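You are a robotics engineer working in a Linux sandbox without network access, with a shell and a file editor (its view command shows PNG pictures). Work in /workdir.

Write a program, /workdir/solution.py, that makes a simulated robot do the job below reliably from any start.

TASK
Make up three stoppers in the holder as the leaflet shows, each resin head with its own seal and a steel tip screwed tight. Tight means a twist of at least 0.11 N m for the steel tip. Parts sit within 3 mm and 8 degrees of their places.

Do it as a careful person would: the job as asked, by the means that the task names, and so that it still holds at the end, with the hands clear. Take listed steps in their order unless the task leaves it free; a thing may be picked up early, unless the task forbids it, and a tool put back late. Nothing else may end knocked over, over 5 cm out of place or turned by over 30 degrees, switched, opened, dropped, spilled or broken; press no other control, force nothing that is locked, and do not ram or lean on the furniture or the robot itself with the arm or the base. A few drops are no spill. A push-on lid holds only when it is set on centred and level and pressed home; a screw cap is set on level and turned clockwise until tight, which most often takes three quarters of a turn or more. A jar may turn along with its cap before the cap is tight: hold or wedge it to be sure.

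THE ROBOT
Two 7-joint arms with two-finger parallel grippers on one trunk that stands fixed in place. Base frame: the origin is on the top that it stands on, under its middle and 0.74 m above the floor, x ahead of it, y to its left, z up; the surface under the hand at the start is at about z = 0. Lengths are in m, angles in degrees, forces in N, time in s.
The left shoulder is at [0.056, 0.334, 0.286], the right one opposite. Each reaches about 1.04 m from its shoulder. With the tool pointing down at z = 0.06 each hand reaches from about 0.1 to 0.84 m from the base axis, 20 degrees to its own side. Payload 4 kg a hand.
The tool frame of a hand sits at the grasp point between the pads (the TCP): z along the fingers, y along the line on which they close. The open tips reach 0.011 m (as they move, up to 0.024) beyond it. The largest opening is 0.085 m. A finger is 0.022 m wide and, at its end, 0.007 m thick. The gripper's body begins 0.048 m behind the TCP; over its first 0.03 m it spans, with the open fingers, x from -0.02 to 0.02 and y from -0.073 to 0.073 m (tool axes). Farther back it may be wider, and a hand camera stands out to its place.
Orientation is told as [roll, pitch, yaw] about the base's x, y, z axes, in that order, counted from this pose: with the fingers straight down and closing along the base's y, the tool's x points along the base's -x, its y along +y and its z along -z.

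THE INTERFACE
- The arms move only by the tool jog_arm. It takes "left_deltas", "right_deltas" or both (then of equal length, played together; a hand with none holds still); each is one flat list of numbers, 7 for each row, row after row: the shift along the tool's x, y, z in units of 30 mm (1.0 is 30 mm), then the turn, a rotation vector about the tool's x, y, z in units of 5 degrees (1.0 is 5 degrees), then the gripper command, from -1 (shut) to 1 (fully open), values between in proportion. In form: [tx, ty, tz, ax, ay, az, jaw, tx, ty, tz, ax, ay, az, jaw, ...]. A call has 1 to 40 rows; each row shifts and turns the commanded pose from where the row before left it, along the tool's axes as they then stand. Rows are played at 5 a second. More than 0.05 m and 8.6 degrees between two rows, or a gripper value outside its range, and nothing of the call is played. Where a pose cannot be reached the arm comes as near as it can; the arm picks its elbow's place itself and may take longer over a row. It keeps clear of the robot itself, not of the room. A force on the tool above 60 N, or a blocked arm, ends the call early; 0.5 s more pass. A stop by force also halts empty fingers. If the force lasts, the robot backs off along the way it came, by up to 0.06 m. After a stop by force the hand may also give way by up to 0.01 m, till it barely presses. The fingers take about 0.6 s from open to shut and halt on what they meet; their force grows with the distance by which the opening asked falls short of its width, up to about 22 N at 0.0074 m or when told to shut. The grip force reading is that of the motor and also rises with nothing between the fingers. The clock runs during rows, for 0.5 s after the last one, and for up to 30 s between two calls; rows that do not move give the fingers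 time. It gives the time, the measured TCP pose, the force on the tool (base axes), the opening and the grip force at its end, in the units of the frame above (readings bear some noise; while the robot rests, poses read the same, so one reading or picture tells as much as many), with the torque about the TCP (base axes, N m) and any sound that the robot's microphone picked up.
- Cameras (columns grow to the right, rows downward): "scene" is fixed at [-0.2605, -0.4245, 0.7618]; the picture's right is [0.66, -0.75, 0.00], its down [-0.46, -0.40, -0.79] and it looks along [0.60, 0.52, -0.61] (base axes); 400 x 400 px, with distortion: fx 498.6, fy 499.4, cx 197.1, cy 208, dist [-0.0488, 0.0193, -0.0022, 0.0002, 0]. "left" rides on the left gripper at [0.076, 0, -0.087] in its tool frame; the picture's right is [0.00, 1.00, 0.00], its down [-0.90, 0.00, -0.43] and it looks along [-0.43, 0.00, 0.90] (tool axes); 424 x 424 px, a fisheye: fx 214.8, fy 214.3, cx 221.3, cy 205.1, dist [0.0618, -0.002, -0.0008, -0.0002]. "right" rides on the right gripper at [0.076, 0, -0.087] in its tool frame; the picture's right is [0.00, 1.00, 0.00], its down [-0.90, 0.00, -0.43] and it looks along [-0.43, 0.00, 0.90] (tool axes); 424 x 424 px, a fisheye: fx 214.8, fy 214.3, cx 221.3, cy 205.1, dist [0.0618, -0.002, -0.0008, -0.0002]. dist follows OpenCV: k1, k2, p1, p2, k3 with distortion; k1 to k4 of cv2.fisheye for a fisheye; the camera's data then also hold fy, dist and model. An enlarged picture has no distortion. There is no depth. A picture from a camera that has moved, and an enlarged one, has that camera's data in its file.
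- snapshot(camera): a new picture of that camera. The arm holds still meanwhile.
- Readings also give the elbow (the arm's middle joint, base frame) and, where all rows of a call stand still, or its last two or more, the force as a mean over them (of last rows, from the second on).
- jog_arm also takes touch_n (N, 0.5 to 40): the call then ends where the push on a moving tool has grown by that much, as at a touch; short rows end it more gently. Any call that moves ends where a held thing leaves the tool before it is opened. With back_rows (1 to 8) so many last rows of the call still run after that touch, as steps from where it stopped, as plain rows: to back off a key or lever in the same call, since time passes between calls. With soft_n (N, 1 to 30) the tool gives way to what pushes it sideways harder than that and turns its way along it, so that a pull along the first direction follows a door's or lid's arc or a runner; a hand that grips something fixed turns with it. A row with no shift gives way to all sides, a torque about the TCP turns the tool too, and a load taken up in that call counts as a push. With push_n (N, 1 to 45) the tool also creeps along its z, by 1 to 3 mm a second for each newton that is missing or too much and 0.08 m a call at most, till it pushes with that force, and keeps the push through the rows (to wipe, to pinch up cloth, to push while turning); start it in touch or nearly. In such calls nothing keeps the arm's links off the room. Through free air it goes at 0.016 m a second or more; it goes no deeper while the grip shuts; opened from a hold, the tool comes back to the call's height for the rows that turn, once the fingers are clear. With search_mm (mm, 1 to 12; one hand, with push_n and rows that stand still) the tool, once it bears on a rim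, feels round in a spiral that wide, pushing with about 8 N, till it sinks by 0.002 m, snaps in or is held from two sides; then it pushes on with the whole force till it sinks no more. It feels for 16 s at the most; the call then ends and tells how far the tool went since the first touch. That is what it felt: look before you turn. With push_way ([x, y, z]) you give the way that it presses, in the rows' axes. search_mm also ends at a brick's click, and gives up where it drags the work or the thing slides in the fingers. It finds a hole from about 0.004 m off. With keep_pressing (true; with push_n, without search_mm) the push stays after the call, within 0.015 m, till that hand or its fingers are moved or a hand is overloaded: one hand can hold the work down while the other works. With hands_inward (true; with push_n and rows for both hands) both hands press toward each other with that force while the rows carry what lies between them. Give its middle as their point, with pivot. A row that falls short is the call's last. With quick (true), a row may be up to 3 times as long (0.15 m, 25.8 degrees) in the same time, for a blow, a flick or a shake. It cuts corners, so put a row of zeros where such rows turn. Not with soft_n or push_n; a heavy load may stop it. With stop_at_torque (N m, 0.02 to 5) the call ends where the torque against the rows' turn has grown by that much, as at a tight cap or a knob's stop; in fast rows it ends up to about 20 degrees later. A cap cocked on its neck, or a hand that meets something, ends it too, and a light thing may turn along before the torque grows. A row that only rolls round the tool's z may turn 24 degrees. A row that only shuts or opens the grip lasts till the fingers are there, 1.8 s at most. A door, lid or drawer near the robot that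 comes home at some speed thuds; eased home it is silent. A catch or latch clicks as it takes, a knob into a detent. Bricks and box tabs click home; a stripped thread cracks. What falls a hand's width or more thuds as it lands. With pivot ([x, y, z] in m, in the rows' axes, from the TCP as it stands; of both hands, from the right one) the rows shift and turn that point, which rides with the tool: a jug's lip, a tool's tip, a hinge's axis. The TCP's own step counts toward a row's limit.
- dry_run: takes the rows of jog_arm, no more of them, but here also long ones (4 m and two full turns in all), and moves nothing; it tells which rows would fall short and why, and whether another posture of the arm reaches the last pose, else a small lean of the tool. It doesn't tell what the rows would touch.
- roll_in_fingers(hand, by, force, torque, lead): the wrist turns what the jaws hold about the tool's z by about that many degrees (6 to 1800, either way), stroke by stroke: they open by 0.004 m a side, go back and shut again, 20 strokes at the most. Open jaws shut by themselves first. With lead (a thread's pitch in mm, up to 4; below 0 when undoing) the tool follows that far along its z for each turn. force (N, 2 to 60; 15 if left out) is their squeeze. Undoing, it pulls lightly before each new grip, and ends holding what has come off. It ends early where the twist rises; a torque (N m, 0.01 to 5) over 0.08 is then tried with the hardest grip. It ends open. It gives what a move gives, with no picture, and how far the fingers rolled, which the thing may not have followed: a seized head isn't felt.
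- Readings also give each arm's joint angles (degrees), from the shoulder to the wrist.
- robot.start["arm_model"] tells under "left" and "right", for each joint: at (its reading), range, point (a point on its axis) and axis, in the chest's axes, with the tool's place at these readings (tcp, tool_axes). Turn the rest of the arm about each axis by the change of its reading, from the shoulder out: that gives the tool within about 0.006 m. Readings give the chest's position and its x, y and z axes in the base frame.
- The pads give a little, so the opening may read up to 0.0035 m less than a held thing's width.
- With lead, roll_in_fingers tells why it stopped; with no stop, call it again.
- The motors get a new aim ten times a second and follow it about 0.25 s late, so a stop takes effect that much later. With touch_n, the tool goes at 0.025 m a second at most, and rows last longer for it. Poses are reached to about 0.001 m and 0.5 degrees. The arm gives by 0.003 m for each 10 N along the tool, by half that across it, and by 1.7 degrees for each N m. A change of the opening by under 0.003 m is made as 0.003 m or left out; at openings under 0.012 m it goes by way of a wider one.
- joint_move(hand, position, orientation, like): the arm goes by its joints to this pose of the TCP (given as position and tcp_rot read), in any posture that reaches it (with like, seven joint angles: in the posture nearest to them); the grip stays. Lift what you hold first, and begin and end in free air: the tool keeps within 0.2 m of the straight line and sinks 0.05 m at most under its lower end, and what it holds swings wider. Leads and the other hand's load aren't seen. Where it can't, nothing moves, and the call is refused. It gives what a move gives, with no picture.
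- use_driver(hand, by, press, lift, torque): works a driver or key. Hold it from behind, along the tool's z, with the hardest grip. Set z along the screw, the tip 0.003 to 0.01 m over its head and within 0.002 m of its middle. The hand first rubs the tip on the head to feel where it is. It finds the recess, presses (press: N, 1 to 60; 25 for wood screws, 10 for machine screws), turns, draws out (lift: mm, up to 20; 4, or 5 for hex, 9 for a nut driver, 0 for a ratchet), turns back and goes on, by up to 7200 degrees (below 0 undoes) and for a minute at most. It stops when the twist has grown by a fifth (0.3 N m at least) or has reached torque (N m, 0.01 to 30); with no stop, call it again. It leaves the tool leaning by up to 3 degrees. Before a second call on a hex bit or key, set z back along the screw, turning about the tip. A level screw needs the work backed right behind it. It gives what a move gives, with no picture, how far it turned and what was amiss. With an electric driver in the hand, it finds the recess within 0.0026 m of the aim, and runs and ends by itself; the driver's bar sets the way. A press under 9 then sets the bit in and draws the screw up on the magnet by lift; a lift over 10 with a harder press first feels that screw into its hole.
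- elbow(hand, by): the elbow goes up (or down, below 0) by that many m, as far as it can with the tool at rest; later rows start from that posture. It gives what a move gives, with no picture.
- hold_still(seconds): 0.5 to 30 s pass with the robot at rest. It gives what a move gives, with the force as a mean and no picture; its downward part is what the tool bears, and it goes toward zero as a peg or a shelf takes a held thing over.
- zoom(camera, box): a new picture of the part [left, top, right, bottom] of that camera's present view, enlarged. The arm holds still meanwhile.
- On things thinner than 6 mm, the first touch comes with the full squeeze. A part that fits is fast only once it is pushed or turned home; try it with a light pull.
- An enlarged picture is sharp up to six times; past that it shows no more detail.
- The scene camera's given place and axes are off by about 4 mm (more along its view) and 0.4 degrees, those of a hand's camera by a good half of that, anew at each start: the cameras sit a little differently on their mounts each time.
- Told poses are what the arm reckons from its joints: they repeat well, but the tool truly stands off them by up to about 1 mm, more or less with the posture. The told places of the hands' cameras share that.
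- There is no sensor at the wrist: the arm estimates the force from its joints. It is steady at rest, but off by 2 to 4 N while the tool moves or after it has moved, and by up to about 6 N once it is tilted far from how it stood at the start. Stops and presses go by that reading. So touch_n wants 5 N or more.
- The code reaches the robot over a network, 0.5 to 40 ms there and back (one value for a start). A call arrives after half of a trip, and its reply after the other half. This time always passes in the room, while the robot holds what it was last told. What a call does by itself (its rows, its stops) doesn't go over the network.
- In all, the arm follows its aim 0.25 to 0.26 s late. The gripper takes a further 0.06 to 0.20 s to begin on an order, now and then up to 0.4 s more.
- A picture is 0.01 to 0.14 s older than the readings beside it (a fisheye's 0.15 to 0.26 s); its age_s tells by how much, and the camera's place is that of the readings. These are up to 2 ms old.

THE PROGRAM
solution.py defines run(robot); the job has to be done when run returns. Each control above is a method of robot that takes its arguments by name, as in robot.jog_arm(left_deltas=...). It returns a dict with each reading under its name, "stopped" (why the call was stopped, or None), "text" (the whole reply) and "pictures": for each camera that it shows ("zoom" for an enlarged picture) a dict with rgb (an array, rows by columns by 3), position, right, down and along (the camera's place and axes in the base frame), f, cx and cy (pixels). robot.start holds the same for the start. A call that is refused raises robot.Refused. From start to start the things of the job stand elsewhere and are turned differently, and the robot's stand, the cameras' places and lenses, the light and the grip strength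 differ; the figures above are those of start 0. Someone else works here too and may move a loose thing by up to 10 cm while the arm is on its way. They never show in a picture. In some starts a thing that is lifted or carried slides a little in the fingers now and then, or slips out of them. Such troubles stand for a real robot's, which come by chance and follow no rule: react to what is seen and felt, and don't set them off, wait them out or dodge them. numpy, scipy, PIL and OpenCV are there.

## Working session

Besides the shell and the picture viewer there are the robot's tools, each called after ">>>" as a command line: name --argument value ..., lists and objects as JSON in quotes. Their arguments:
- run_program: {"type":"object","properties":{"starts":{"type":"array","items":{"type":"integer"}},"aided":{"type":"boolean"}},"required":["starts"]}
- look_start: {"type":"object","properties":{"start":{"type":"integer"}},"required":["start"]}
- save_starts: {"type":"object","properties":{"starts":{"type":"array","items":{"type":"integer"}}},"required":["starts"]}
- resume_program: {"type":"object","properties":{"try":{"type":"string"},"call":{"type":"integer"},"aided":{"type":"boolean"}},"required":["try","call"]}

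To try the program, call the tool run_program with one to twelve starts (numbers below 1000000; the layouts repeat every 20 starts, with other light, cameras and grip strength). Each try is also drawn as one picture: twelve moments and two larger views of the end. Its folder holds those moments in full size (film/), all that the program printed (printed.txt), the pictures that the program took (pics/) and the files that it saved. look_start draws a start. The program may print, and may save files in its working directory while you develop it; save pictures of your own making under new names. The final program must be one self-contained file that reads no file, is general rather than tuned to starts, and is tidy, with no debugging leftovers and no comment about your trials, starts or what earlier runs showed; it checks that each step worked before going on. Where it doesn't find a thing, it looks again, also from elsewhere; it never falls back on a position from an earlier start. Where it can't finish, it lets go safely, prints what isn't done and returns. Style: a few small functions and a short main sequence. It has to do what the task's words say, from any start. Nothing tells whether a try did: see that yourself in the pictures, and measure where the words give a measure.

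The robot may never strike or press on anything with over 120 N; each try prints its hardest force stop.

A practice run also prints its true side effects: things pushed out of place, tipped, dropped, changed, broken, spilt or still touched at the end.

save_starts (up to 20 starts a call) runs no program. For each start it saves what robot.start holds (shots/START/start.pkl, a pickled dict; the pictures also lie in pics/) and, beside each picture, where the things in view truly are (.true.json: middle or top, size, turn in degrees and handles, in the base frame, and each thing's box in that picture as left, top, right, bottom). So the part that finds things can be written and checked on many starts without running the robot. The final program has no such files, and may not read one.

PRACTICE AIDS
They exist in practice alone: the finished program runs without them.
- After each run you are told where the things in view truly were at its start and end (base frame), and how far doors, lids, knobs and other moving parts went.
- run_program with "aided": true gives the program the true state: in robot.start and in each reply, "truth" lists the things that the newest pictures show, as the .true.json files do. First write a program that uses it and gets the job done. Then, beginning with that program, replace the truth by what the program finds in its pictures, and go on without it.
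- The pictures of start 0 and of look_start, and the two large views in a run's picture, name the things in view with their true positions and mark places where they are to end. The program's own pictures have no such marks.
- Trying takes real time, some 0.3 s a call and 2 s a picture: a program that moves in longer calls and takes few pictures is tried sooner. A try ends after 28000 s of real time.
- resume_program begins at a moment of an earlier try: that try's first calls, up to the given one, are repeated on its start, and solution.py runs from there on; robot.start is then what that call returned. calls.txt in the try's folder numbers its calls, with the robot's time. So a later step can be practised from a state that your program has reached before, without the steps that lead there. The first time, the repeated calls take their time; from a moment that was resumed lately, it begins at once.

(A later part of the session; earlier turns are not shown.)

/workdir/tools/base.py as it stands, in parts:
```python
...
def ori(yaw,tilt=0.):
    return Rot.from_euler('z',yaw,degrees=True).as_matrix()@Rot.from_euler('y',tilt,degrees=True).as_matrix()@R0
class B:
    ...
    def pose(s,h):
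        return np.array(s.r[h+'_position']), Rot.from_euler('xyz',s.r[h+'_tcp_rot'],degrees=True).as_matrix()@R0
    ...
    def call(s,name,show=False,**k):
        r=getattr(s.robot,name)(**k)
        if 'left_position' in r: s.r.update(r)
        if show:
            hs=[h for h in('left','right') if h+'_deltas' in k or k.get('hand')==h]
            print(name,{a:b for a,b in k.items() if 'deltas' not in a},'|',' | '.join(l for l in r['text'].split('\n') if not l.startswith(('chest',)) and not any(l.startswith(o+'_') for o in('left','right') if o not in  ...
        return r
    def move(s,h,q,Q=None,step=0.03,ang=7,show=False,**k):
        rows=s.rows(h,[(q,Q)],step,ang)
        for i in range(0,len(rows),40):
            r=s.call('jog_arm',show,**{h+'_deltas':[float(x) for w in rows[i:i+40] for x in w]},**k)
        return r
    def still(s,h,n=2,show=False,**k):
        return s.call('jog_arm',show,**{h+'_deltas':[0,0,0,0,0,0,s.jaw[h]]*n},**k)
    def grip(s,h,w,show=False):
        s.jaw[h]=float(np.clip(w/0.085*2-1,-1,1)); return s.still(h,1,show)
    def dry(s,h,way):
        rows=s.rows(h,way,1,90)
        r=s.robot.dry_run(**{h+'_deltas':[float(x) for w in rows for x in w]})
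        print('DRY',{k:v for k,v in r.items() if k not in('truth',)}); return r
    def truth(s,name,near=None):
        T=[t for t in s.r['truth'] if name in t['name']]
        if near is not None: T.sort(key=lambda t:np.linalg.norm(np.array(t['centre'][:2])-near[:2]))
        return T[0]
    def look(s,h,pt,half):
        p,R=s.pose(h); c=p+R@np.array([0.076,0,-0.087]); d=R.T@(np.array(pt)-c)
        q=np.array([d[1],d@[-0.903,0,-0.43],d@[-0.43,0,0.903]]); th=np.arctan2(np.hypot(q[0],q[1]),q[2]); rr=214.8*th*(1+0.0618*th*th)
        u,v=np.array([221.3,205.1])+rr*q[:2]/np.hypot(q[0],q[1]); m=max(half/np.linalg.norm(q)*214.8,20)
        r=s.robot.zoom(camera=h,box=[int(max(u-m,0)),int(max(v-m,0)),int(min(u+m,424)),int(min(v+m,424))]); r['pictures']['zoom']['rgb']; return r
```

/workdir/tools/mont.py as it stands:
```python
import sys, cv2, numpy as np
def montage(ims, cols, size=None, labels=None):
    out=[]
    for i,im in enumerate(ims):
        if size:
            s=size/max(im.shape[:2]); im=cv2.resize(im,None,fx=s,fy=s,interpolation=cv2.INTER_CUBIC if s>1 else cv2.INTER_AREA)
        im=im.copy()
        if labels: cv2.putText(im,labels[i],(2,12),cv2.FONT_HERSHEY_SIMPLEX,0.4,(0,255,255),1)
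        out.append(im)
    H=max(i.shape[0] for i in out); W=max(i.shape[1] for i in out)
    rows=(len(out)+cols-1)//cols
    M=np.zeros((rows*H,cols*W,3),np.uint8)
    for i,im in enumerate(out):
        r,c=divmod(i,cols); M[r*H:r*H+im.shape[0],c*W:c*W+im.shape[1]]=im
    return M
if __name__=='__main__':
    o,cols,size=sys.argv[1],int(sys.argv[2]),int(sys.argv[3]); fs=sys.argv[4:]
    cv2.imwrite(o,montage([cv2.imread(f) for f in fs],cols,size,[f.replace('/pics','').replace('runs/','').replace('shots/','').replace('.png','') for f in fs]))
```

View /workdir/tmp/m.png

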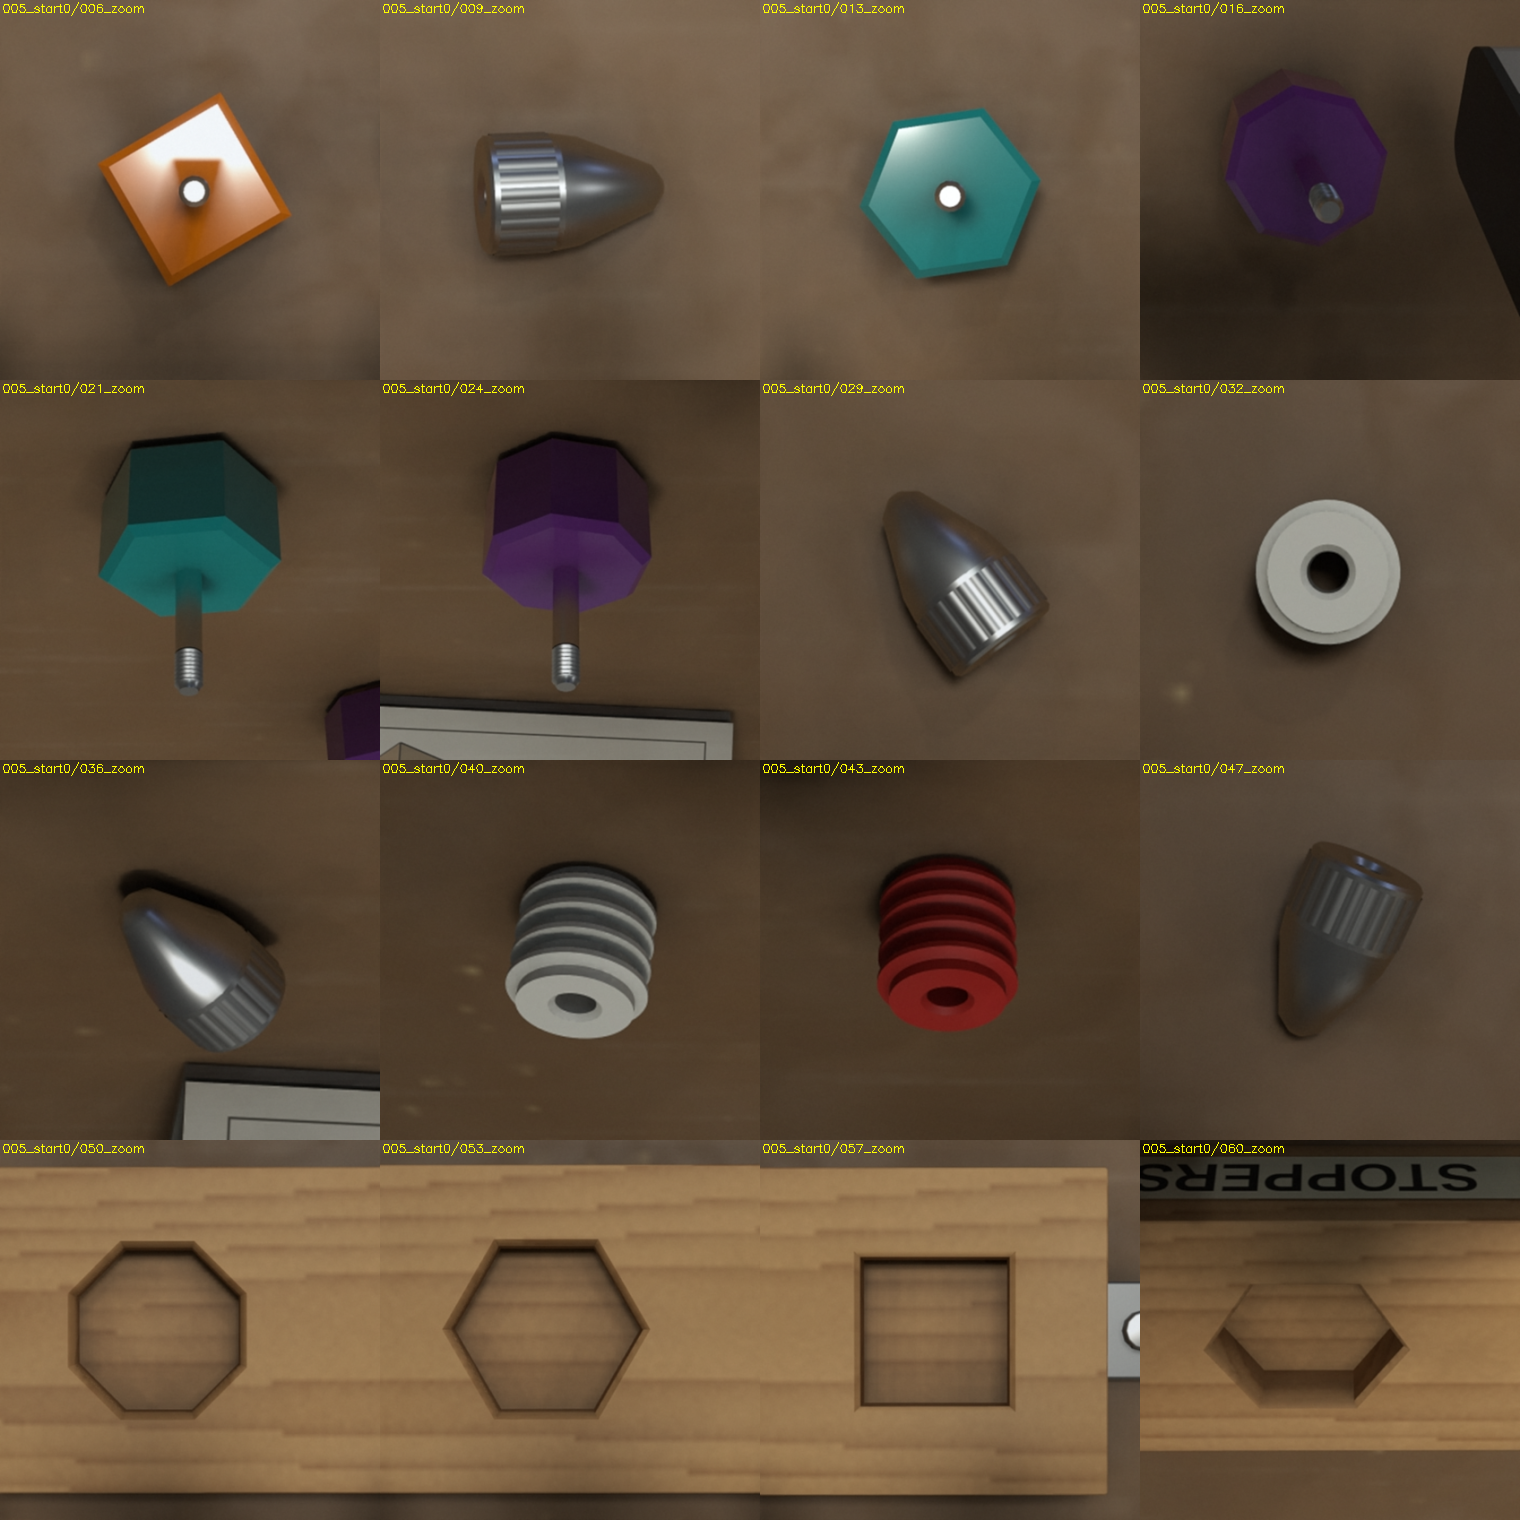

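```bash
cd /workdir
sed -i "s/print(name,{a:b for a,b in k.items() if 'deltas' not in a},'|',' | '.join(l for l in r\['text'\].split('\\\\n') if not l.startswith(('chest',))/print(name,{a:b for a,b in k.items() if 'deltas' not in a},'|',' | '.join(l.replace(hs[0]+'_','') for l in r['text'].split('\\\\n') if not l.startswith(('chest','time')) and 'elbow' not in l and 'joints allow' not in l/" tools/base.py
cat > tmp/e.py <<'EOF'
def run(robot):
    b=B(robot); h='right'
    b.move('left',[0.3,0.5,0.35])
    def sc(pt,half=0.06):
        P=robot.start['pictures']['scene']; q=np.array(pt)-P['position']; z=q@P['along']
        u=P['cx']+P['f']*(q@P['right'])/z; v=P['cy']+P['f']*(q@P['down'])/z; m=max(half/z*P['f'],34)
        robot.zoom(camera='scene',box=[int(u-m),int(v-m),int(u+m),int(v+m)])['pictures']['zoom']['rgb']
    def hz():
        p,R=b.pose(h); b.look(h,p+R@[0,0,0.02],0.04)
    b.move(h,[0.3,-0.1,0.2],ori(0))
    b.grip(h,0.05)
    b.move(h,[0.222,-0.009,0.12],ori(30)); b.move(h,[0.222,-0.009,0.038],ori(30),step=0.015)
    b.grip(h,0,True)
    b.move(h,[0.222,-0.009,0.1],ori(30)); hz()
    b.move(h,[0.32,0.095,0.1],ori(0)); b.move(h,[0.32,0.095,0.066],ori(0),step=0.015); b.still(h,2,True); hz()
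    b.move(h,[0.32,0.095,0.035],ori(0),step=0.003,touch_n=8,show=True); hz()
    b.still(h,3,True,push_n=10,search_mm=3)
    b.grip(h,0.05,True); b.move(h,[0.32,0.095,0.13],ori(0)); sc([0.32,0.095,0.03])
    print([t for t in b.call('snapshot',camera=h)['truth'] if 'square' in t['name']])
    b.grip(h,0.04)
    b.move(h,[0.412,-0.201,0.13],ori(0)); b.move(h,[0.412,-0.201,0.028],ori(0),step=0.015)
    b.grip(h,0,True)
    b.move(h,[0.412,-0.201,0.12],ori(0)); hz()
    b.move(h,[0.32,0.095,0.12],ori(0)); b.move(h,[0.32,0.095,0.099],ori(0),step=0.01); b.still(h,2,True); hz(); sc([0.32,0.095,0.06])
    b.move(h,[0.32,0.095,0.05],ori(0),step=0.003,touch_n=8,show=True); hz()
    b.still(h,3,True,push_n=20,search_mm=3); hz()
    b.grip(h,0.04,True); b.move(h,[0.32,0.095,0.14],ori(0)); sc([0.32,0.095,0.04])
    print([t for t in b.call('snapshot',camera=h)['truth'] if 'seal' in t['name']])
    # tip
    phi=np.radians(-145); d=np.array([np.cos(phi),np.sin(phi),0]); c=np.array([0.423,-0.08,0.0105])-0.007*d
    R=ori(35,-38); corner=0.0235*np.cos(np.radians(38))+0.011*np.sin(np.radians(38))
    p=c-R[:,2]*((corner+0.0015-c[2])/np.cos(np.radians(38)))
    b.move(h,p+[0,0,0.1],R); b.move(h,p,R,step=0.01,show=True); hz(); sc(c)
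    b.grip(h,0,True); hz()
    b.move(h,p+[0,0,0.12],R); hz()
    b.dry(h,[([0.35,-0.2,0.15],ori(35,0)),([0.35,-0.2,0.15],ori(90,0)),([0.35,-0.2,0.15],ori(90,62)),([0.35,-0.2,0.03],ori(90,62))])
    b.dry(h,[([0.35,-0.2,0.15],ori(35,0)),([0.35,-0.2,0.15],ori(-60,0)),([0.35,-0.2,0.15],ori(-120,0)),([0.35,-0.2,0.15],ori(-120,62)),([0.35,-0.2,0.03],ori(-120,62))])
    b.dry(h,[([0.35,-0.2,0.15],ori(35,0)),([0.35,-0.2,0.15],ori(-60,0)),([0.35,-0.2,0.15],ori(-90,62)),([0.35,-0.2,0.03],ori(-90,62))])
EOF
cat tools/base.py tmp/e.py > solution.py
```

```text
(no output)
```

>>> run_program --starts '[0]' --aided true

```text
start 0: the program ran to its end; ended at 71 s after 49 calls; force stops 0; side effects: none; picture: runs/006_start0/film.png
truly, at the start (base frame, m): square resin head middle [0.222, -0.009, 0.028], turned 30.0 degrees; ribbed seal middle [0.257, -0.366, 0.011], turned -1.0 degrees; six-sided resin head middle [0.284, 0.217, 0.028], turned 38.0 degrees; ribbed seal middle [0.412, -0.201, 0.011], turned 92.0 degrees; eight-sided resin head middle [0.399, 0.282, 0.028], turned -58.0 degrees; ribbed seal middle [0.535, -0.158, 0.011], turned -112.0 degrees; steel tip middle [0.423, -0.08, 0.009], turned -143.0 degrees; steel tip middle [0.211, 0.058, 0.009], turned 143.0 degrees; steel tip middle [0.335, -0.228, 0.009], turned -74.0 degrees; leaflet middle [0.591, 0.118, 0.133], turned -96.0 degrees; pouring funnel middle [0.44, 0.46, 0.027], turned 90.0 degrees; funnel block middle [0.44, 0.46, 0.01], turned -90.0 degrees; thumb nut middle [0.335, 0.42, 0.008], turned 90.0 degrees; ball stopper pattern middle [0.345, 0.495, 0.022], turned -90.0 degrees; thumb nut middle [0.265, 0.42, 0.008], turned 90.0 degrees; locating dome middle [0.475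, 0.54, 0.009], turned 90.0 degrees
truly, at the end (base frame, m): square resin head middle [0.32, 0.097, 0.043], turned 0.0 degrees; six-sided resin head middle [0.284, 0.217, 0.028], turned 38.0 degrees; ribbed seal middle [0.321, 0.097, 0.052], turned 91.0 degrees; eight-sided resin head middle [0.399, 0.282, 0.028], turned -58.0 degrees; ribbed seal middle [0.535, -0.158, 0.011], turned -112.0 degrees; steel tip middle [0.439, -0.071, 0.017], turned 24.0 degrees; steel tip middle [0.211, 0.058, 0.009], turned 143.0 degrees; steel tip middle [0.335, -0.228, 0.009], turned -74.0 degrees; leaflet middle [0.591, 0.118, 0.133], turned -96.0 degrees; pointed stopper pattern middle [0.265, 0.495, 0.025], turned -90.0 degrees; ball stopper pattern middle [0.345, 0.495, 0.022], turned -90.0 degrees; faceted stopper pattern middle [0.265, 0.575, 0.023], turned -90.0 degrees; drum stopper pattern middle [0.345, 0.575, 0.02], turned -90.0 degrees; pouring funnel middle [0.44, 0.46, 0.027], turned 90.0 degrees; thumb nut middle [0.335, 0.42, 0.008], turned 90.0 degrees; thumb nut middle [0.265, 0.42, 0.008], turned 90.0 degrees
row 14 (right hand): the force on the tool changed by as much as was asked; the commanded pose now lies on the row's line, as far along as the tool got
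jog_arm {'push_n': 20, 'search_mm': 3} | position: [0.3215, 0.0969, 0.0682] | tcp_rot: [0.1, 0.3, -1.1] | force: [-3.0, -0.9, 6.9] | mean force: [-0.05, 0.61, 7.1] | wrist_torque: [0.14, 0.19, -0.28] | gripper_width: 0.0215 | grip_force: 22.0 | joint angles: [40.9, 45.5, -28.5, 92.8, 26.5, 48.6, 98.8] | the right tool went since the first touch: [0.0012, 0.0014, 0.0]
jog_arm {} | position: [0.3215, 0.0965, 0.0682] | tcp_rot: [0.1, 0.3, -1.2] | force: [0.2, -0.5, -0.7] | mean force: [0.17, -0.63, -0.53] | wrist_torque: [0.12, 0.24, -0.3] | gripper_width: 0.04 | grip_force: 0.2 | joint angles: [40.9, 45.5, -28.5, 92.8, 26.5, 48.7, 98.8]
[{'name': 'ribbed seal', 'centre': [0.257, -0.366, 0.011], 'size': [0.022, 0.022, 0.022], 'yaw': -1.0, 'tilt': 0, 'foot_top_z': [0.0, 0.022]}, {'name': 'ribbed seal', 'centre': [0.321, 0.097, 0.052], 'size': [0.022, 0.022, 0.022], 'yaw': 91.0, 'tilt': 0, 'foot_top_z': [0.041, 0.063]}, {'name': 'ribbed seal', 'centre': [0.535, -0.158, 0.011], 'size': [0.022, 0.022, 0.022], 'yaw': -112.0, 'tilt': 0, 'foot_top_z': [0.0, 0.022]}]
jog_arm {} | position: [0.4175, -0.0835, 0.0268] | tcp_rot: [0.1, -37.9, 34.8] | force: [-0.7, 0.0, -0.9] | wrist_torque: [-0.03, 0.15, -0.38] | gripper_width: 0.04 | grip_force: 0.0 | joint angles: [38.0, 45.6, 5.3, 144.9, 4.5, -48.5, 175.0]
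jog_arm {} | position: [0.4177, -0.0831, 0.0274] | tcp_rot: [0.1, -37.9, 34.8] | force: [0.2, 0.9, -0.4] | mean force: [-0.09, 0.49, -0.98] | wrist_torque: [0.0, 0.17, -0.31] | gripper_width: 0.0195 | grip_force: 21.6 | joint angles: [38.1, 45.4, 5.4, 144.8, 4.6, -48.2, 175.0]
DRY {'stopped': None, 'text': 'every row is in reach', 'every row is in reach': '', 'pictures': {}}
DRY {'stopped': None, 'text': 'right hand would fall short: row 5, 6 (row 5: joint 4 at its end (1 is at the shoulder); short by 0.0 m and 27.0 degrees; no clear posture reaches the last pose from here; it does with the tool turned by [4.0, 6.0, 13.0] degrees about the base axes)', 'right hand would fall short': 'row 5, 6 (row 5: joint 4 at its end (1 is at the shoulder); short by 0.0 m and 27.0 degrees; no clear posture reaches the last pose from here; it does with the tool turned by [4.0, 6.0, 13.0] degrees about the base axes)', 'pictures': {}}
DRY {'stopped': None, 'text': 'every row is in reach', 'every row is in reach': '', 'pictures': {}}
```

```bash
cd /workdir; D=runs/006_start0; sed -E 's/\| (wrist_torque|joint angles|mean force)[^|]*//g' $D/printed.txt | cut -c1-330 | head -10; python3 tools/mont.py tmp/m.png 5 300 $(ls $D/pics/*zoom.png)
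```

```text
jog_arm {} | position: [0.2224, -0.0089, 0.0389] | tcp_rot: [0.2, 0.0, 29.9] | force: [0.1, -0.1, -0.5] | gripper_width: 0.032 | grip_force: 21.7 
jog_arm {} | position: [0.3206, 0.0944, 0.066] | tcp_rot: [-0.1, -0.3, -0.4] | force: [-0.8, 0.3, -1.3] | gripper_width: 0.032 | grip_force: 21.9 
jog_arm {'touch_n': 8} | position: [0.3203, 0.096, 0.0534] | tcp_rot: [0.1, -0.1, -0.2] | force: [-0.6, -0.2, 0.4] | gripper_width: 0.032 | grip_force: 21.6 | stopped in row 8 (right hand): the force on the tool changed by as much as was asked; the commanded pose now lies on the row's line, as far along as the tool got
jog_arm {'push_n': 10, 'search_mm': 3} | position: [0.3213, 0.0974, 0.0539] | tcp_rot: [-0.9, 0.4, -0.1] | force: [-0.1, -1.3, -0.1] | gripper_width: 0.032 | grip_force: 21.7 | the right tool went since the first touch: [0.0008, 0.0016, 0.0003] | stopped in row 3 (right hand): it sank and bears again, or is held from two sides; 
jog_arm {} | position: [0.3213, 0.0974, 0.0537] | tcp_rot: [-0.9, 0.4, -0.1] | force: [0.3, -0.6, -1.6] | gripper_width: 0.05 | grip_force: 0.1 
[{'name': 'square resin head', 'centre': [0.32, 0.098, 0.043], 'size': [0.032, 0.032, 0.055], 'yaw': 0.0, 'tilt': 0, 'foot_top_z': [0.015, 0.07]}]
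jog_arm {} | position: [0.4121, -0.2014, 0.0276] | tcp_rot: [-0.1, 0.1, 0.0] | force: [-0.6, -0.9, 0.1] | gripper_width: 0.0215 | grip_force: 21.8 
jog_arm {} | position: [0.3202, 0.0951, 0.0992] | tcp_rot: [0.2, 0.2, 0.0] | force: [0.5, -0.9, -1.2] | gripper_width: 0.0215 | grip_force: 21.8 
jog_arm {'touch_n': 8} | position: [0.3203, 0.0953, 0.0684] | tcp_rot: [0.2, 0.2, 0.0] | force: [-0.7, -1.8, 0.8] | gripper_width: 0.0215 | grip_force: 21.5 | stopped in row 14 (right hand): the force on the tool changed by as much as was asked; the commanded pose now lies on the row's line, as far along as the tool got
jog_arm {'push_n': 20, 'search_mm': 3} | position: [0.3215, 0.0969, 0.0682] | tcp_rot: [0.1, 0.3, -1.1] | force: [-3.0, -0.9, 6.9] | gripper_width: 0.0215 | grip_force: 22.0 | the right tool went since the first touch: [0.0012, 0.0014, 0.0]
```

View /workdir/tmp/m.png

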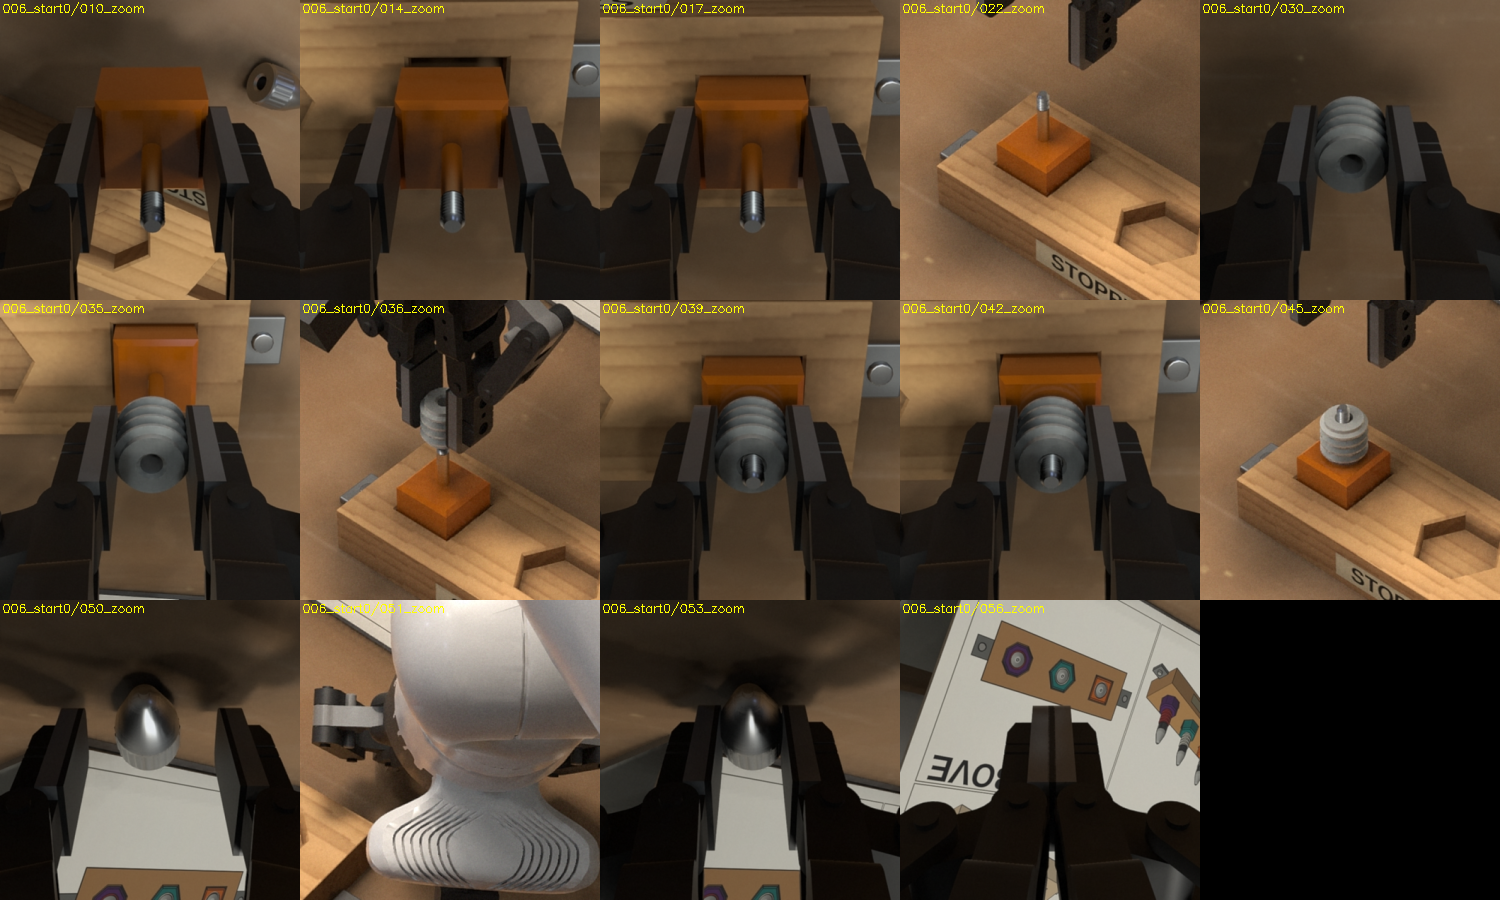

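```bash
cd /workdir; sed -n 28,42p runs/006_start0/calls.txt | tr '\n' ';'; cat > tmp/e.py <<'EOF'
def run(robot):
    b=B(robot); h='right'; b.jaw[h]=0.04/0.085*2-1
    P0={'position':np.array([-0.2605,-0.4245,0.7618]),'right':np.array([0.6561,-0.7546,0]),'down':np.array([-0.4595,-0.3995,-0.7933]),'along':np.array([0.5987,0.5205,-0.6088]),'f':498.6,'cx':197.1,'cy':208}
    def sc(pt,half=0.06):
        P=P0; q=np.array(pt)-P['position']; z=q@P['along']
        u=P['cx']+P['f']*(q@P['right'])/z; v=P['cy']+P['f']*(q@P['down'])/z; m=max(half/z*P['f'],34)
        robot.zoom(camera='scene',box=[int(u-m),int(v-m),int(u+m),int(v+m)])['pictures']['zoom']['rgb']
    def hz():
        p,R=b.pose(h); b.look(h,p+R@[0,0,0.02],0.04)
    def tt(near):
        b.r['truth']=b.call('snapshot',camera=h)['truth']; t=b.truth('tip',np.array(near)); print('TRUE',t['centre'],t['yaw'],t['tilt'],t['foot_top_z']); return np.array(t['centre'])
    phi=np.radians(-145); d=np.array([np.cos(phi),np.sin(phi),0]); c=np.array([0.423,-0.08,0.0102])-0.008*d
    R=ori(35,-38); g=np.array([0.0046,0,0.0171])
    p=c-R@g
    b.move(h,p+[0,0,0.1],R); b.move(h,p,R,step=0.01,show=True); hz()
    b.grip(h,0,True); hz(); tt(c)
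    b.move(h,p+[0,0,0.02],R,step=0.005,show=True); tt(c)
    b.move(h,p+[0,0,0.12],R,show=True); hz(); tt(c)
    b.move(h,[0.4,-0.12,0.15],ori(35,0)); b.move(h,[0.4,-0.12,0.15],ori(90,0)); R=ori(90,60); b.move(h,[0.4,-0.12,0.15],R,show=True); hz(); tt([0.4,-0.12])
    c=np.array([0.4,-0.12,0.0075]); p=c-R@g; print(p)
    b.move(h,p+[0,0,0.02],R,show=True); b.move(h,p-[0,0,0.005],R,step=0.002,touch_n=6,show=True); hz(); tt(c)
    b.grip(h,0.04,True); tt(c); hz()
    p,R=b.pose(h); b.move(h,p-R[:,2]*0.03+[0,0,0.02],R); b.move(h,[0.4,-0.12,0.12],R); b.move(h,[0.4,-0.12,0.12],ori(0)); c=tt(c); sc(c)
    b.move(h,[c[0],c[1],0.05],ori(0)); b.move(h,[c[0],c[1],0.026],ori(0),step=0.01); b.grip(h,0,True); hz(); tt(c)
    b.move(h,[c[0],c[1],0.13],ori(0)); b.move(h,[0.3205,0.097,0.13],ori(0)); b.move(h,[0.3205,0.097,0.102],ori(0),step=0.01,show=True); hz(); c=tt([0.32,0.097])
    b.move(h,[0.3205,0.097,0.08],ori(0),step=0.002,touch_n=6,show=True); hz(); tt(c); sc(c)
    r=b.call('roll_in_fingers',True,hand=h,by=180,force=15,torque=0.15,lead=1.0); tt(c); sc(c)
    for i in range(3):
        r=b.call('roll_in_fingers',True,hand=h,by=720,force=15,torque=0.15,lead=1.0); tt(c); sc(c)
EOF
cat tools/base.py tmp/e.py > solution.py
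```

```text
28 39.1 s jog_arm;29 39.1 s zoom;30 39.1 s zoom;31 42.3 s jog_arm;32 42.3 s zoom;33 59.4 s jog_arm;34 59.4 s zoom;35 60.7 s jog_arm;36 61.8 s jog_arm;37 61.9 s zoom;38 61.9 s snapshot;39 65.4 s jog_arm;40 68.2 s jog_arm;41 68.2 s zoom;42 68.2 s zoom;
```

>>> resume_program --try "runs/006_start0" --call 36 --aided true

```text
start 0: the program ran to its end; ended at 154 s after 54 calls; force stops 0; side effects: none; picture: runs/007_start0/film.png
truly, at the start (base frame, m): square resin head middle [0.222, -0.009, 0.028], turned 30.0 degrees; ribbed seal middle [0.257, -0.366, 0.011], turned -1.0 degrees; six-sided resin head middle [0.284, 0.217, 0.028], turned 38.0 degrees; ribbed seal middle [0.412, -0.201, 0.011], turned 92.0 degrees; eight-sided resin head middle [0.399, 0.282, 0.028], turned -58.0 degrees; ribbed seal middle [0.535, -0.158, 0.011], turned -112.0 degrees; steel tip middle [0.423, -0.08, 0.009], turned -143.0 degrees; steel tip middle [0.211, 0.058, 0.009], turned 143.0 degrees; steel tip middle [0.335, -0.228, 0.009], turned -74.0 degrees; leaflet middle [0.591, 0.118, 0.133], turned -96.0 degrees; pouring funnel middle [0.44, 0.46, 0.027], turned 90.0 degrees; funnel block middle [0.44, 0.46, 0.01], turned -90.0 degrees; thumb nut middle [0.335, 0.42, 0.008], turned 90.0 degrees; ball stopper pattern middle [0.345, 0.495, 0.022], turned -90.0 degrees; thumb nut middle [0.265, 0.42, 0.008], turned 90.0 degrees; locating dome middle [0.475, 0.54, 0.009], turned 90.0 degrees
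truly, at the end (base frame, m): square resin head middle [0.32, 0.097, 0.043], turned 0.0 degrees; ribbed seal middle [0.257, -0.366, 0.011], turned -1.0 degrees; six-sided resin head middle [0.284, 0.217, 0.028], turned 38.0 degrees; ribbed seal middle [0.32, 0.097, 0.052], turned 90.0 degrees; eight-sided resin head middle [0.399, 0.282, 0.028], turned -58.0 degrees; ribbed seal middle [0.535, -0.158, 0.011], turned -112.0 degrees; steel tip middle [0.129, 0.009, 0.009], turned -7.0 degrees; steel tip middle [0.21, 0.058, 0.009], turned 143.0 degrees; steel tip middle [0.335, -0.228, 0.009], turned -74.0 degrees; leaflet middle [0.591, 0.118, 0.133], turned -96.0 degrees; pointed stopper pattern middle [0.265, 0.495, 0.025], turned -90.0 degrees; ball stopper pattern middle [0.345, 0.495, 0.022], turned -90.0 degrees; thumb nut middle [0.335, 0.42, 0.008], turned 90.0 degrees; thumb nut middle [0.265, 0.42, 0.008], turned 90.0 degrees; faceted stopper pattern middle [0.265, 0.575, 0.023], turned -90.0 degrees; drum stopper pattern middle [0.345, 0.575, 0.02], turned -90.0 degrees
7.4, -6.2]
TRUE [0.324, 0.097, 0.085] -129.0 112 [0.067, 0.103]
jog_arm {'touch_n': 6} | position: [0.3214, 0.0967, 0.095] | tcp_rot: [0.0, -0.2, 0.3] | force: [-1.2, -0.9, -1.1] | wrist_torque: [0.23, -0.13, -0.25] | gripper_width: 0.0192 | grip_force: 22.0 | joint angles: [99.1, 69.4, 88.1, 94.2, 110.5, -86.6, -5.6] | stopped in row 7 (right hand): the force on the tool changed by as much as was asked; the commanded pose now lies on the row's line, as far along as the tool got
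TRUE [0.324, 0.097, 0.079] -118.0 106 [0.062, 0.095]
roll_in_fingers {'hand': 'right', 'by': 180, 'force': 15, 'torque': 0.15, 'lead': 1.0} | position: [0.3218, 0.0983, 0.0933] | tcp_rot: [-0.1, -0.3, 29.8] | force: [-0.6, -1.0, -0.5] | mean force: [-0.59, -1.02, -0.14] | wrist_torque: [0.13, -0.01, -0.19] | gripper_width: 0.0 | grip_force: 12.0 | joint angles: [94.2, 54.3, 65.2, 93.9, 127.3, -67.4, 13.7] | fingers rolled: 150.0 | strokes: 2 | stopped: the grip shut on nothing
TRUE [0.21, 0.058, 0.009] 143.0 103 [-0.006, 0.024]
roll_in_fingers {'hand': 'right', 'by': 720, 'force': 15, 'torque': 0.15, 'lead': 1.0} | position: [0.3223, 0.0989, 0.0944] | tcp_rot: [-0.1, -0.4, -0.1] | force: [0.1, 0.1, 1.2] | mean force: [0.08, 0.18, 0.78] | wrist_torque: [0.14, 0.08, -0.39] | gripper_width: 0.0127 | grip_force: 0.1 | joint angles: [95.5, 56.4, 69.0, 93.7, 124.7, -70.1, -14.6] | fingers rolled: 24.0 | strokes: 3 | stopped: it turns too hard, or the strokes slip, at about 0.03 N m
TRUE [0.21, 0.058, 0.009] 143.0 103 [-0.006, 0.024]
roll_in_fingers {'hand': 'right', 'by': 720, 'force': 15, 'torque': 0.15, 'lead': 1.0} | position: [0.322, 0.0988, 0.0935] | tcp_rot: [-0.1, -0.4, -0.1] | force: [0.4, -0.7, -1.5] | mean force: [0.35, -0.73, -1.54] | wrist_torque: [0.2, 0.17, -0.42] | gripper_width: 0.0 | grip_force: 18.2 | joint angles: [95.5, 56.4, 68.9, 93.7, 124.6, -70.0, -14.5] | fingers rolled: 0.0 | strokes: 0 | stopped: the jaws are shut, and hold nothing
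TRUE [0.21, 0.058, 0.009] 143.0 103 [-0.006, 0.024]
roll_in_fingers {'hand': 'right', 'by': 720, 'force': 15, 'torque': 0.15, 'lead': 1.0} | position: [0.322, 0.0988, 0.0935] | tcp_rot: [-0.1, -0.4, -0.1] | force: [0.3, -0.8, -1.5] | mean force: [0.35, -0.74, -1.54] | wrist_torque: [0.22, 0.15, -0.42] | gripper_width: 0.0 | grip_force: 17.2 | joint angles: [95.5, 56.4, 68.9, 93.7, 124.6, -70.0, -14.5] | fingers rolled: 0.0 | strokes: 0 | stopped: the jaws are shut, and hold nothing
TRUE [0.21, 0.058, 0.009] 143.0 103 [-0.006, 0.024]
```

```bash
cd /workdir; D=runs/007_start0; sed -E 's/\| (wrist_torque|mean force|force|grip_force)[^|]*//g' $D/printed.txt | cut -c1-210 | head -20; python3 tools/mont.py tmp/m.png 5 280 $(ls $D/pics/*zoom.png | head -10)
```

```text
jog_arm {} | position: [0.4235, -0.0796, 0.0261] | tcp_rot: [-0.2, -38.1, 34.9] | gripper_width: 0.04 | joint angles: [68.0, 55.9, 48.1, 144.8, 33.7, -58.7, 134.5]
jog_arm {} | position: [0.4234, -0.0797, 0.0258] | tcp_rot: [-0.2, -38.1, 34.9] | gripper_width: 0.0192 | joint angles: [67.9, 55.9, 48.1, 144.8, 33.7, -58.7, 134.5]
TRUE [0.422, -0.079, 0.009] -129.0 99 [-0.003, 0.022]
jog_arm {} | position: [0.4237, -0.0796, 0.0465] | tcp_rot: [-0.1, -38.1, 35.4] | gripper_width: 0.0192 | joint angles: [68.3, 51.0, 49.6, 144.8, 37.2, -54.9, 134.4]
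TRUE [0.423, -0.079, 0.03] -128.0 99 [0.018, 0.042]
jog_arm {} | position: [0.4241, -0.0792, 0.147] | tcp_rot: [-0.1, -37.8, 35.0] | gripper_width: 0.0 | joint angles: [74.7, 25.1, 53.3, 140.7, 54.4, -27.6, 124.7] | stopped in row 4 (right hand): the held thing 
TRUE [0.44, -0.071, 0.009] -116.0 112 [-0.009, 0.026]
jog_arm {} | position: [0.4001, -0.1195, 0.1504] | tcp_rot: [-0.2, 60.0, 90.1] | gripper_width: 0.0 | joint angles: [85.6, 76.3, 73.2, 76.6, 165.6, -94.4, 72.6]
TRUE [0.44, -0.071, 0.009] -116.0 112 [-0.009, 0.026]
[ 0.4        -0.10289097  0.01206628]
jog_arm {} | position: [0.3997, -0.1039, 0.0313] | tcp_rot: [0.1, 60.5, 90.1] | gripper_width: 0.0 | joint angles: [83.4, 87.4, 67.3, 70.4, 157.7, -92.6, 64.8]
jog_arm {'touch_n': 6} | position: [0.3994, -0.1039, 0.0208] | tcp_rot: [0.6, 59.9, 90.6] | gripper_width: 0.0 | joint angles: [83.1, 87.9, 66.6, 70.2, 157.0, -91.9, 64.4] | stopped in row 9 (right hand): the f
TRUE [0.44, -0.071, 0.009] -116.0 112 [-0.009, 0.026]
jog_arm {} | position: [0.4016, -0.1038, 0.0237] | tcp_rot: [1.2, 59.6, 90.8] | gripper_width: 0.0393 | joint angles: [82.6, 87.5, 66.6, 70.0, 157.1, -92.2, 64.8]
TRUE [0.44, -0.071, 0.009] -116.0 112 [-0.009, 0.026]
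TRUE [0.44, -0.071, 0.009] -116.0 112 [-0.009, 0.026]
jog_arm {} | position: [0.4399, -0.071, 0.026] | tcp_rot: [-0.1, 0.1, 0.4] | gripper_width: 0.0192 | joint angles: [76.6, 71.6, 80.9, 105.0, 106.0, -76.9, 25.5]
TRUE [0.442, -0.07, 0.009] -128.0 112 [-0.009, 0.027]
jog_arm {} | position: [0.3213, 0.0965, 0.1019] | tcp_rot: [0.0, -0.2, -0.2] | gripper_width: 0.0192 | joint angles: [99.2, 69.0, 88.9, 93.9, 110.9, -87.4, -6.2]
TRUE [0.324, 0.097, 0.085] -129.0 112 [0.067, 0.103]
```

View /workdir/tmp/m.png

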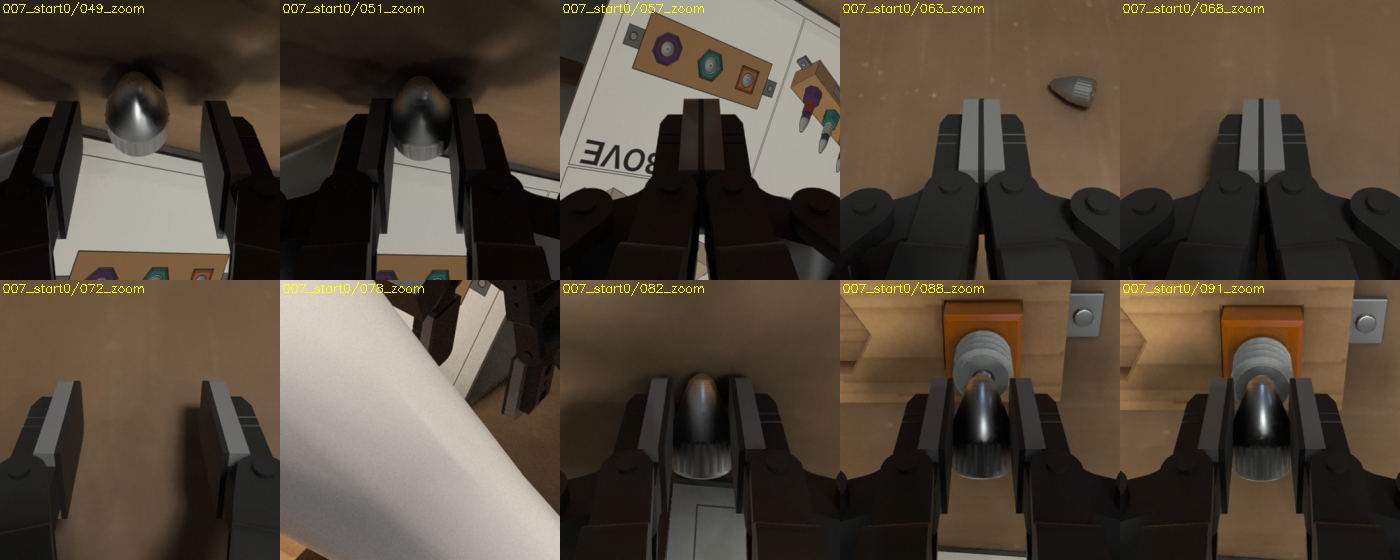

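```bash
cd /workdir
cat > tools/cam.py <<'EOF'
import numpy as np, cv2, json
def load(f):
    p=json.load(open(f[:-4]+'.json')); p={k:(np.array(v) if isinstance(v,list) else v) for k,v in p.items()}; p['rgb']=cv2.imread(f)[:,:,::-1].copy(); return p
def project(p,X):
    q=(np.asarray(X,float)-p['position'])@np.array([p['right'],p['down'],p['along']]).T
    x,y,z=q[...,0],q[...,1],q[...,2]; r=np.hypot(x,y)+1e-12
    if p.get('model')=='fisheye':
        t=np.arctan2(r,z); k=p['dist']; s=t*(1+k[0]*t**2+k[1]*t**4+k[2]*t**6+k[3]*t**8)/r; a,b=x*s,y*s
    else:
        z=np.maximum(z,1e-6); a,b=x/z,y/z
        if 'dist' in p:
            k=p['dist']; r2=a*a+b*b; g=1+k[0]*r2+k[1]*r2*r2
            a,b=a*g+2*k[2]*a*b+k[3]*(r2+2*a*a),b*g+k[2]*(r2+2*b*b)+2*k[3]*a*b
    return np.stack([p['cx']+p['f']*a,p['cy']+p.get('fy',p['f'])*b],-1)
def rect(p,x0,x1,y0,y1,res,z=0):
    X,Y=np.meshgrid(np.arange(x1,x0,-res),np.arange(y1,y0,-res),indexing='ij')
    uv=project(p,np.stack([X,Y,X*0+z],-1)).astype(np.float32)
    return cv2.remap(p['rgb'],uv[...,0],uv[...,1],cv2.INTER_LINEAR)
EOF
python3 - <<'EOF'
import sys; sys.path.insert(0,'tools')
from cam import *; from mont import montage
ims=[]
for s in (7,10):
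    p=load(f'shots/{s}/pics/000_scene.png'); im=rect(p,-0.3,0.9,-1.1,0.6,0.0025)[:,:,::-1].copy()
    for x in np.arange(-0.2,0.9,0.2): cv2.putText(im,f'{x:.1f}-',(0,int((0.9-x)/0.0025)+3),0,0.4,(0,255,255))
    for y in np.arange(-1,0.6,0.2): cv2.putText(im,f'|{y:.1f}',(int((0.6-y)/0.0025),12),0,0.4,(0,255,255))
    ims.append(im)
M=montage(ims,2); ims=[]
for s in (0,2,10):
    p=load(f'shots/{s}/pics/000_scene.png'); im=p['rgb'][:,:,::-1].copy()
    for z in np.arange(0,0.7,0.05):
        u=project(p,[0,0,z]); cv2.circle(im,(int(u[0]),int(u[1])),2,(0,255,255),-1)
    ims.append(im)
N=montage(ims,3); out=np.zeros((M.shape[0]+400,max(M.shape[1],1200),3),np.uint8); out[:M.shape[0],:M.shape[1]]=M; out[M.shape[0]:,:1200]=N
cv2.imwrite('tmp/m.png',out)
for s in range(20):
    T=sum([json.load(open(f'shots/{s}/pics/000_{c}.true.json'))['things'] for c in('scene','left','right')],[])
    f=[t['centre'][:2] for t in T if t['name']=='pouring funnel']; l=[t for t in T if t['name']=='leaflet'][0]
    print(s,f[:1],l['centre'][:2],end='; ')
EOF
```

```text
0 [[0.44, 0.46]] [0.591, 0.118]; 1 [[0.34, 0.21]] [0.507, -0.107]; 2 [[0.34, 0.21]] [0.515, -0.238]; 3 [[0.44, 0.46]] [0.618, -0.003]; 4 [[0.34, 0.26]] [0.52, -0.13]; 5 [[0.44, 0.46]] [0.602, 0.015]; 6 [[0.39, 0.31]] [0.562, -0.098]; 7 [[0.39, 0.41]] [0.556, -0.026]; 8 [[0.34, 0.36]] [0.466, -0.136]; 9 [[0.39, 0.41]] [0.564, -0.025]; 10 [[0.44, 0.26]] [0.587, -0.273]; 11 [[0.44, 0.36]] [0.61, -0.072]; 12 [[0.44, 0.31]] [0.616, -0.195]; 13 [[0.44, 0.21]] [0.615, -0.263]; 14 [[0.44, 0.46]] [0.599, -0.024]; 15 [[0.39, 0.36]] [0.507, -0.195]; 16 [[0.44, 0.26]] [0.618, -0.191]; 17 [[0.39, 0.16]] [0.564, -0.275]; 18 [[0.39, 0.26]] [0.563, -0.16]; 19 [[0.44, 0.31]] [0.584, -0.241]; 
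```

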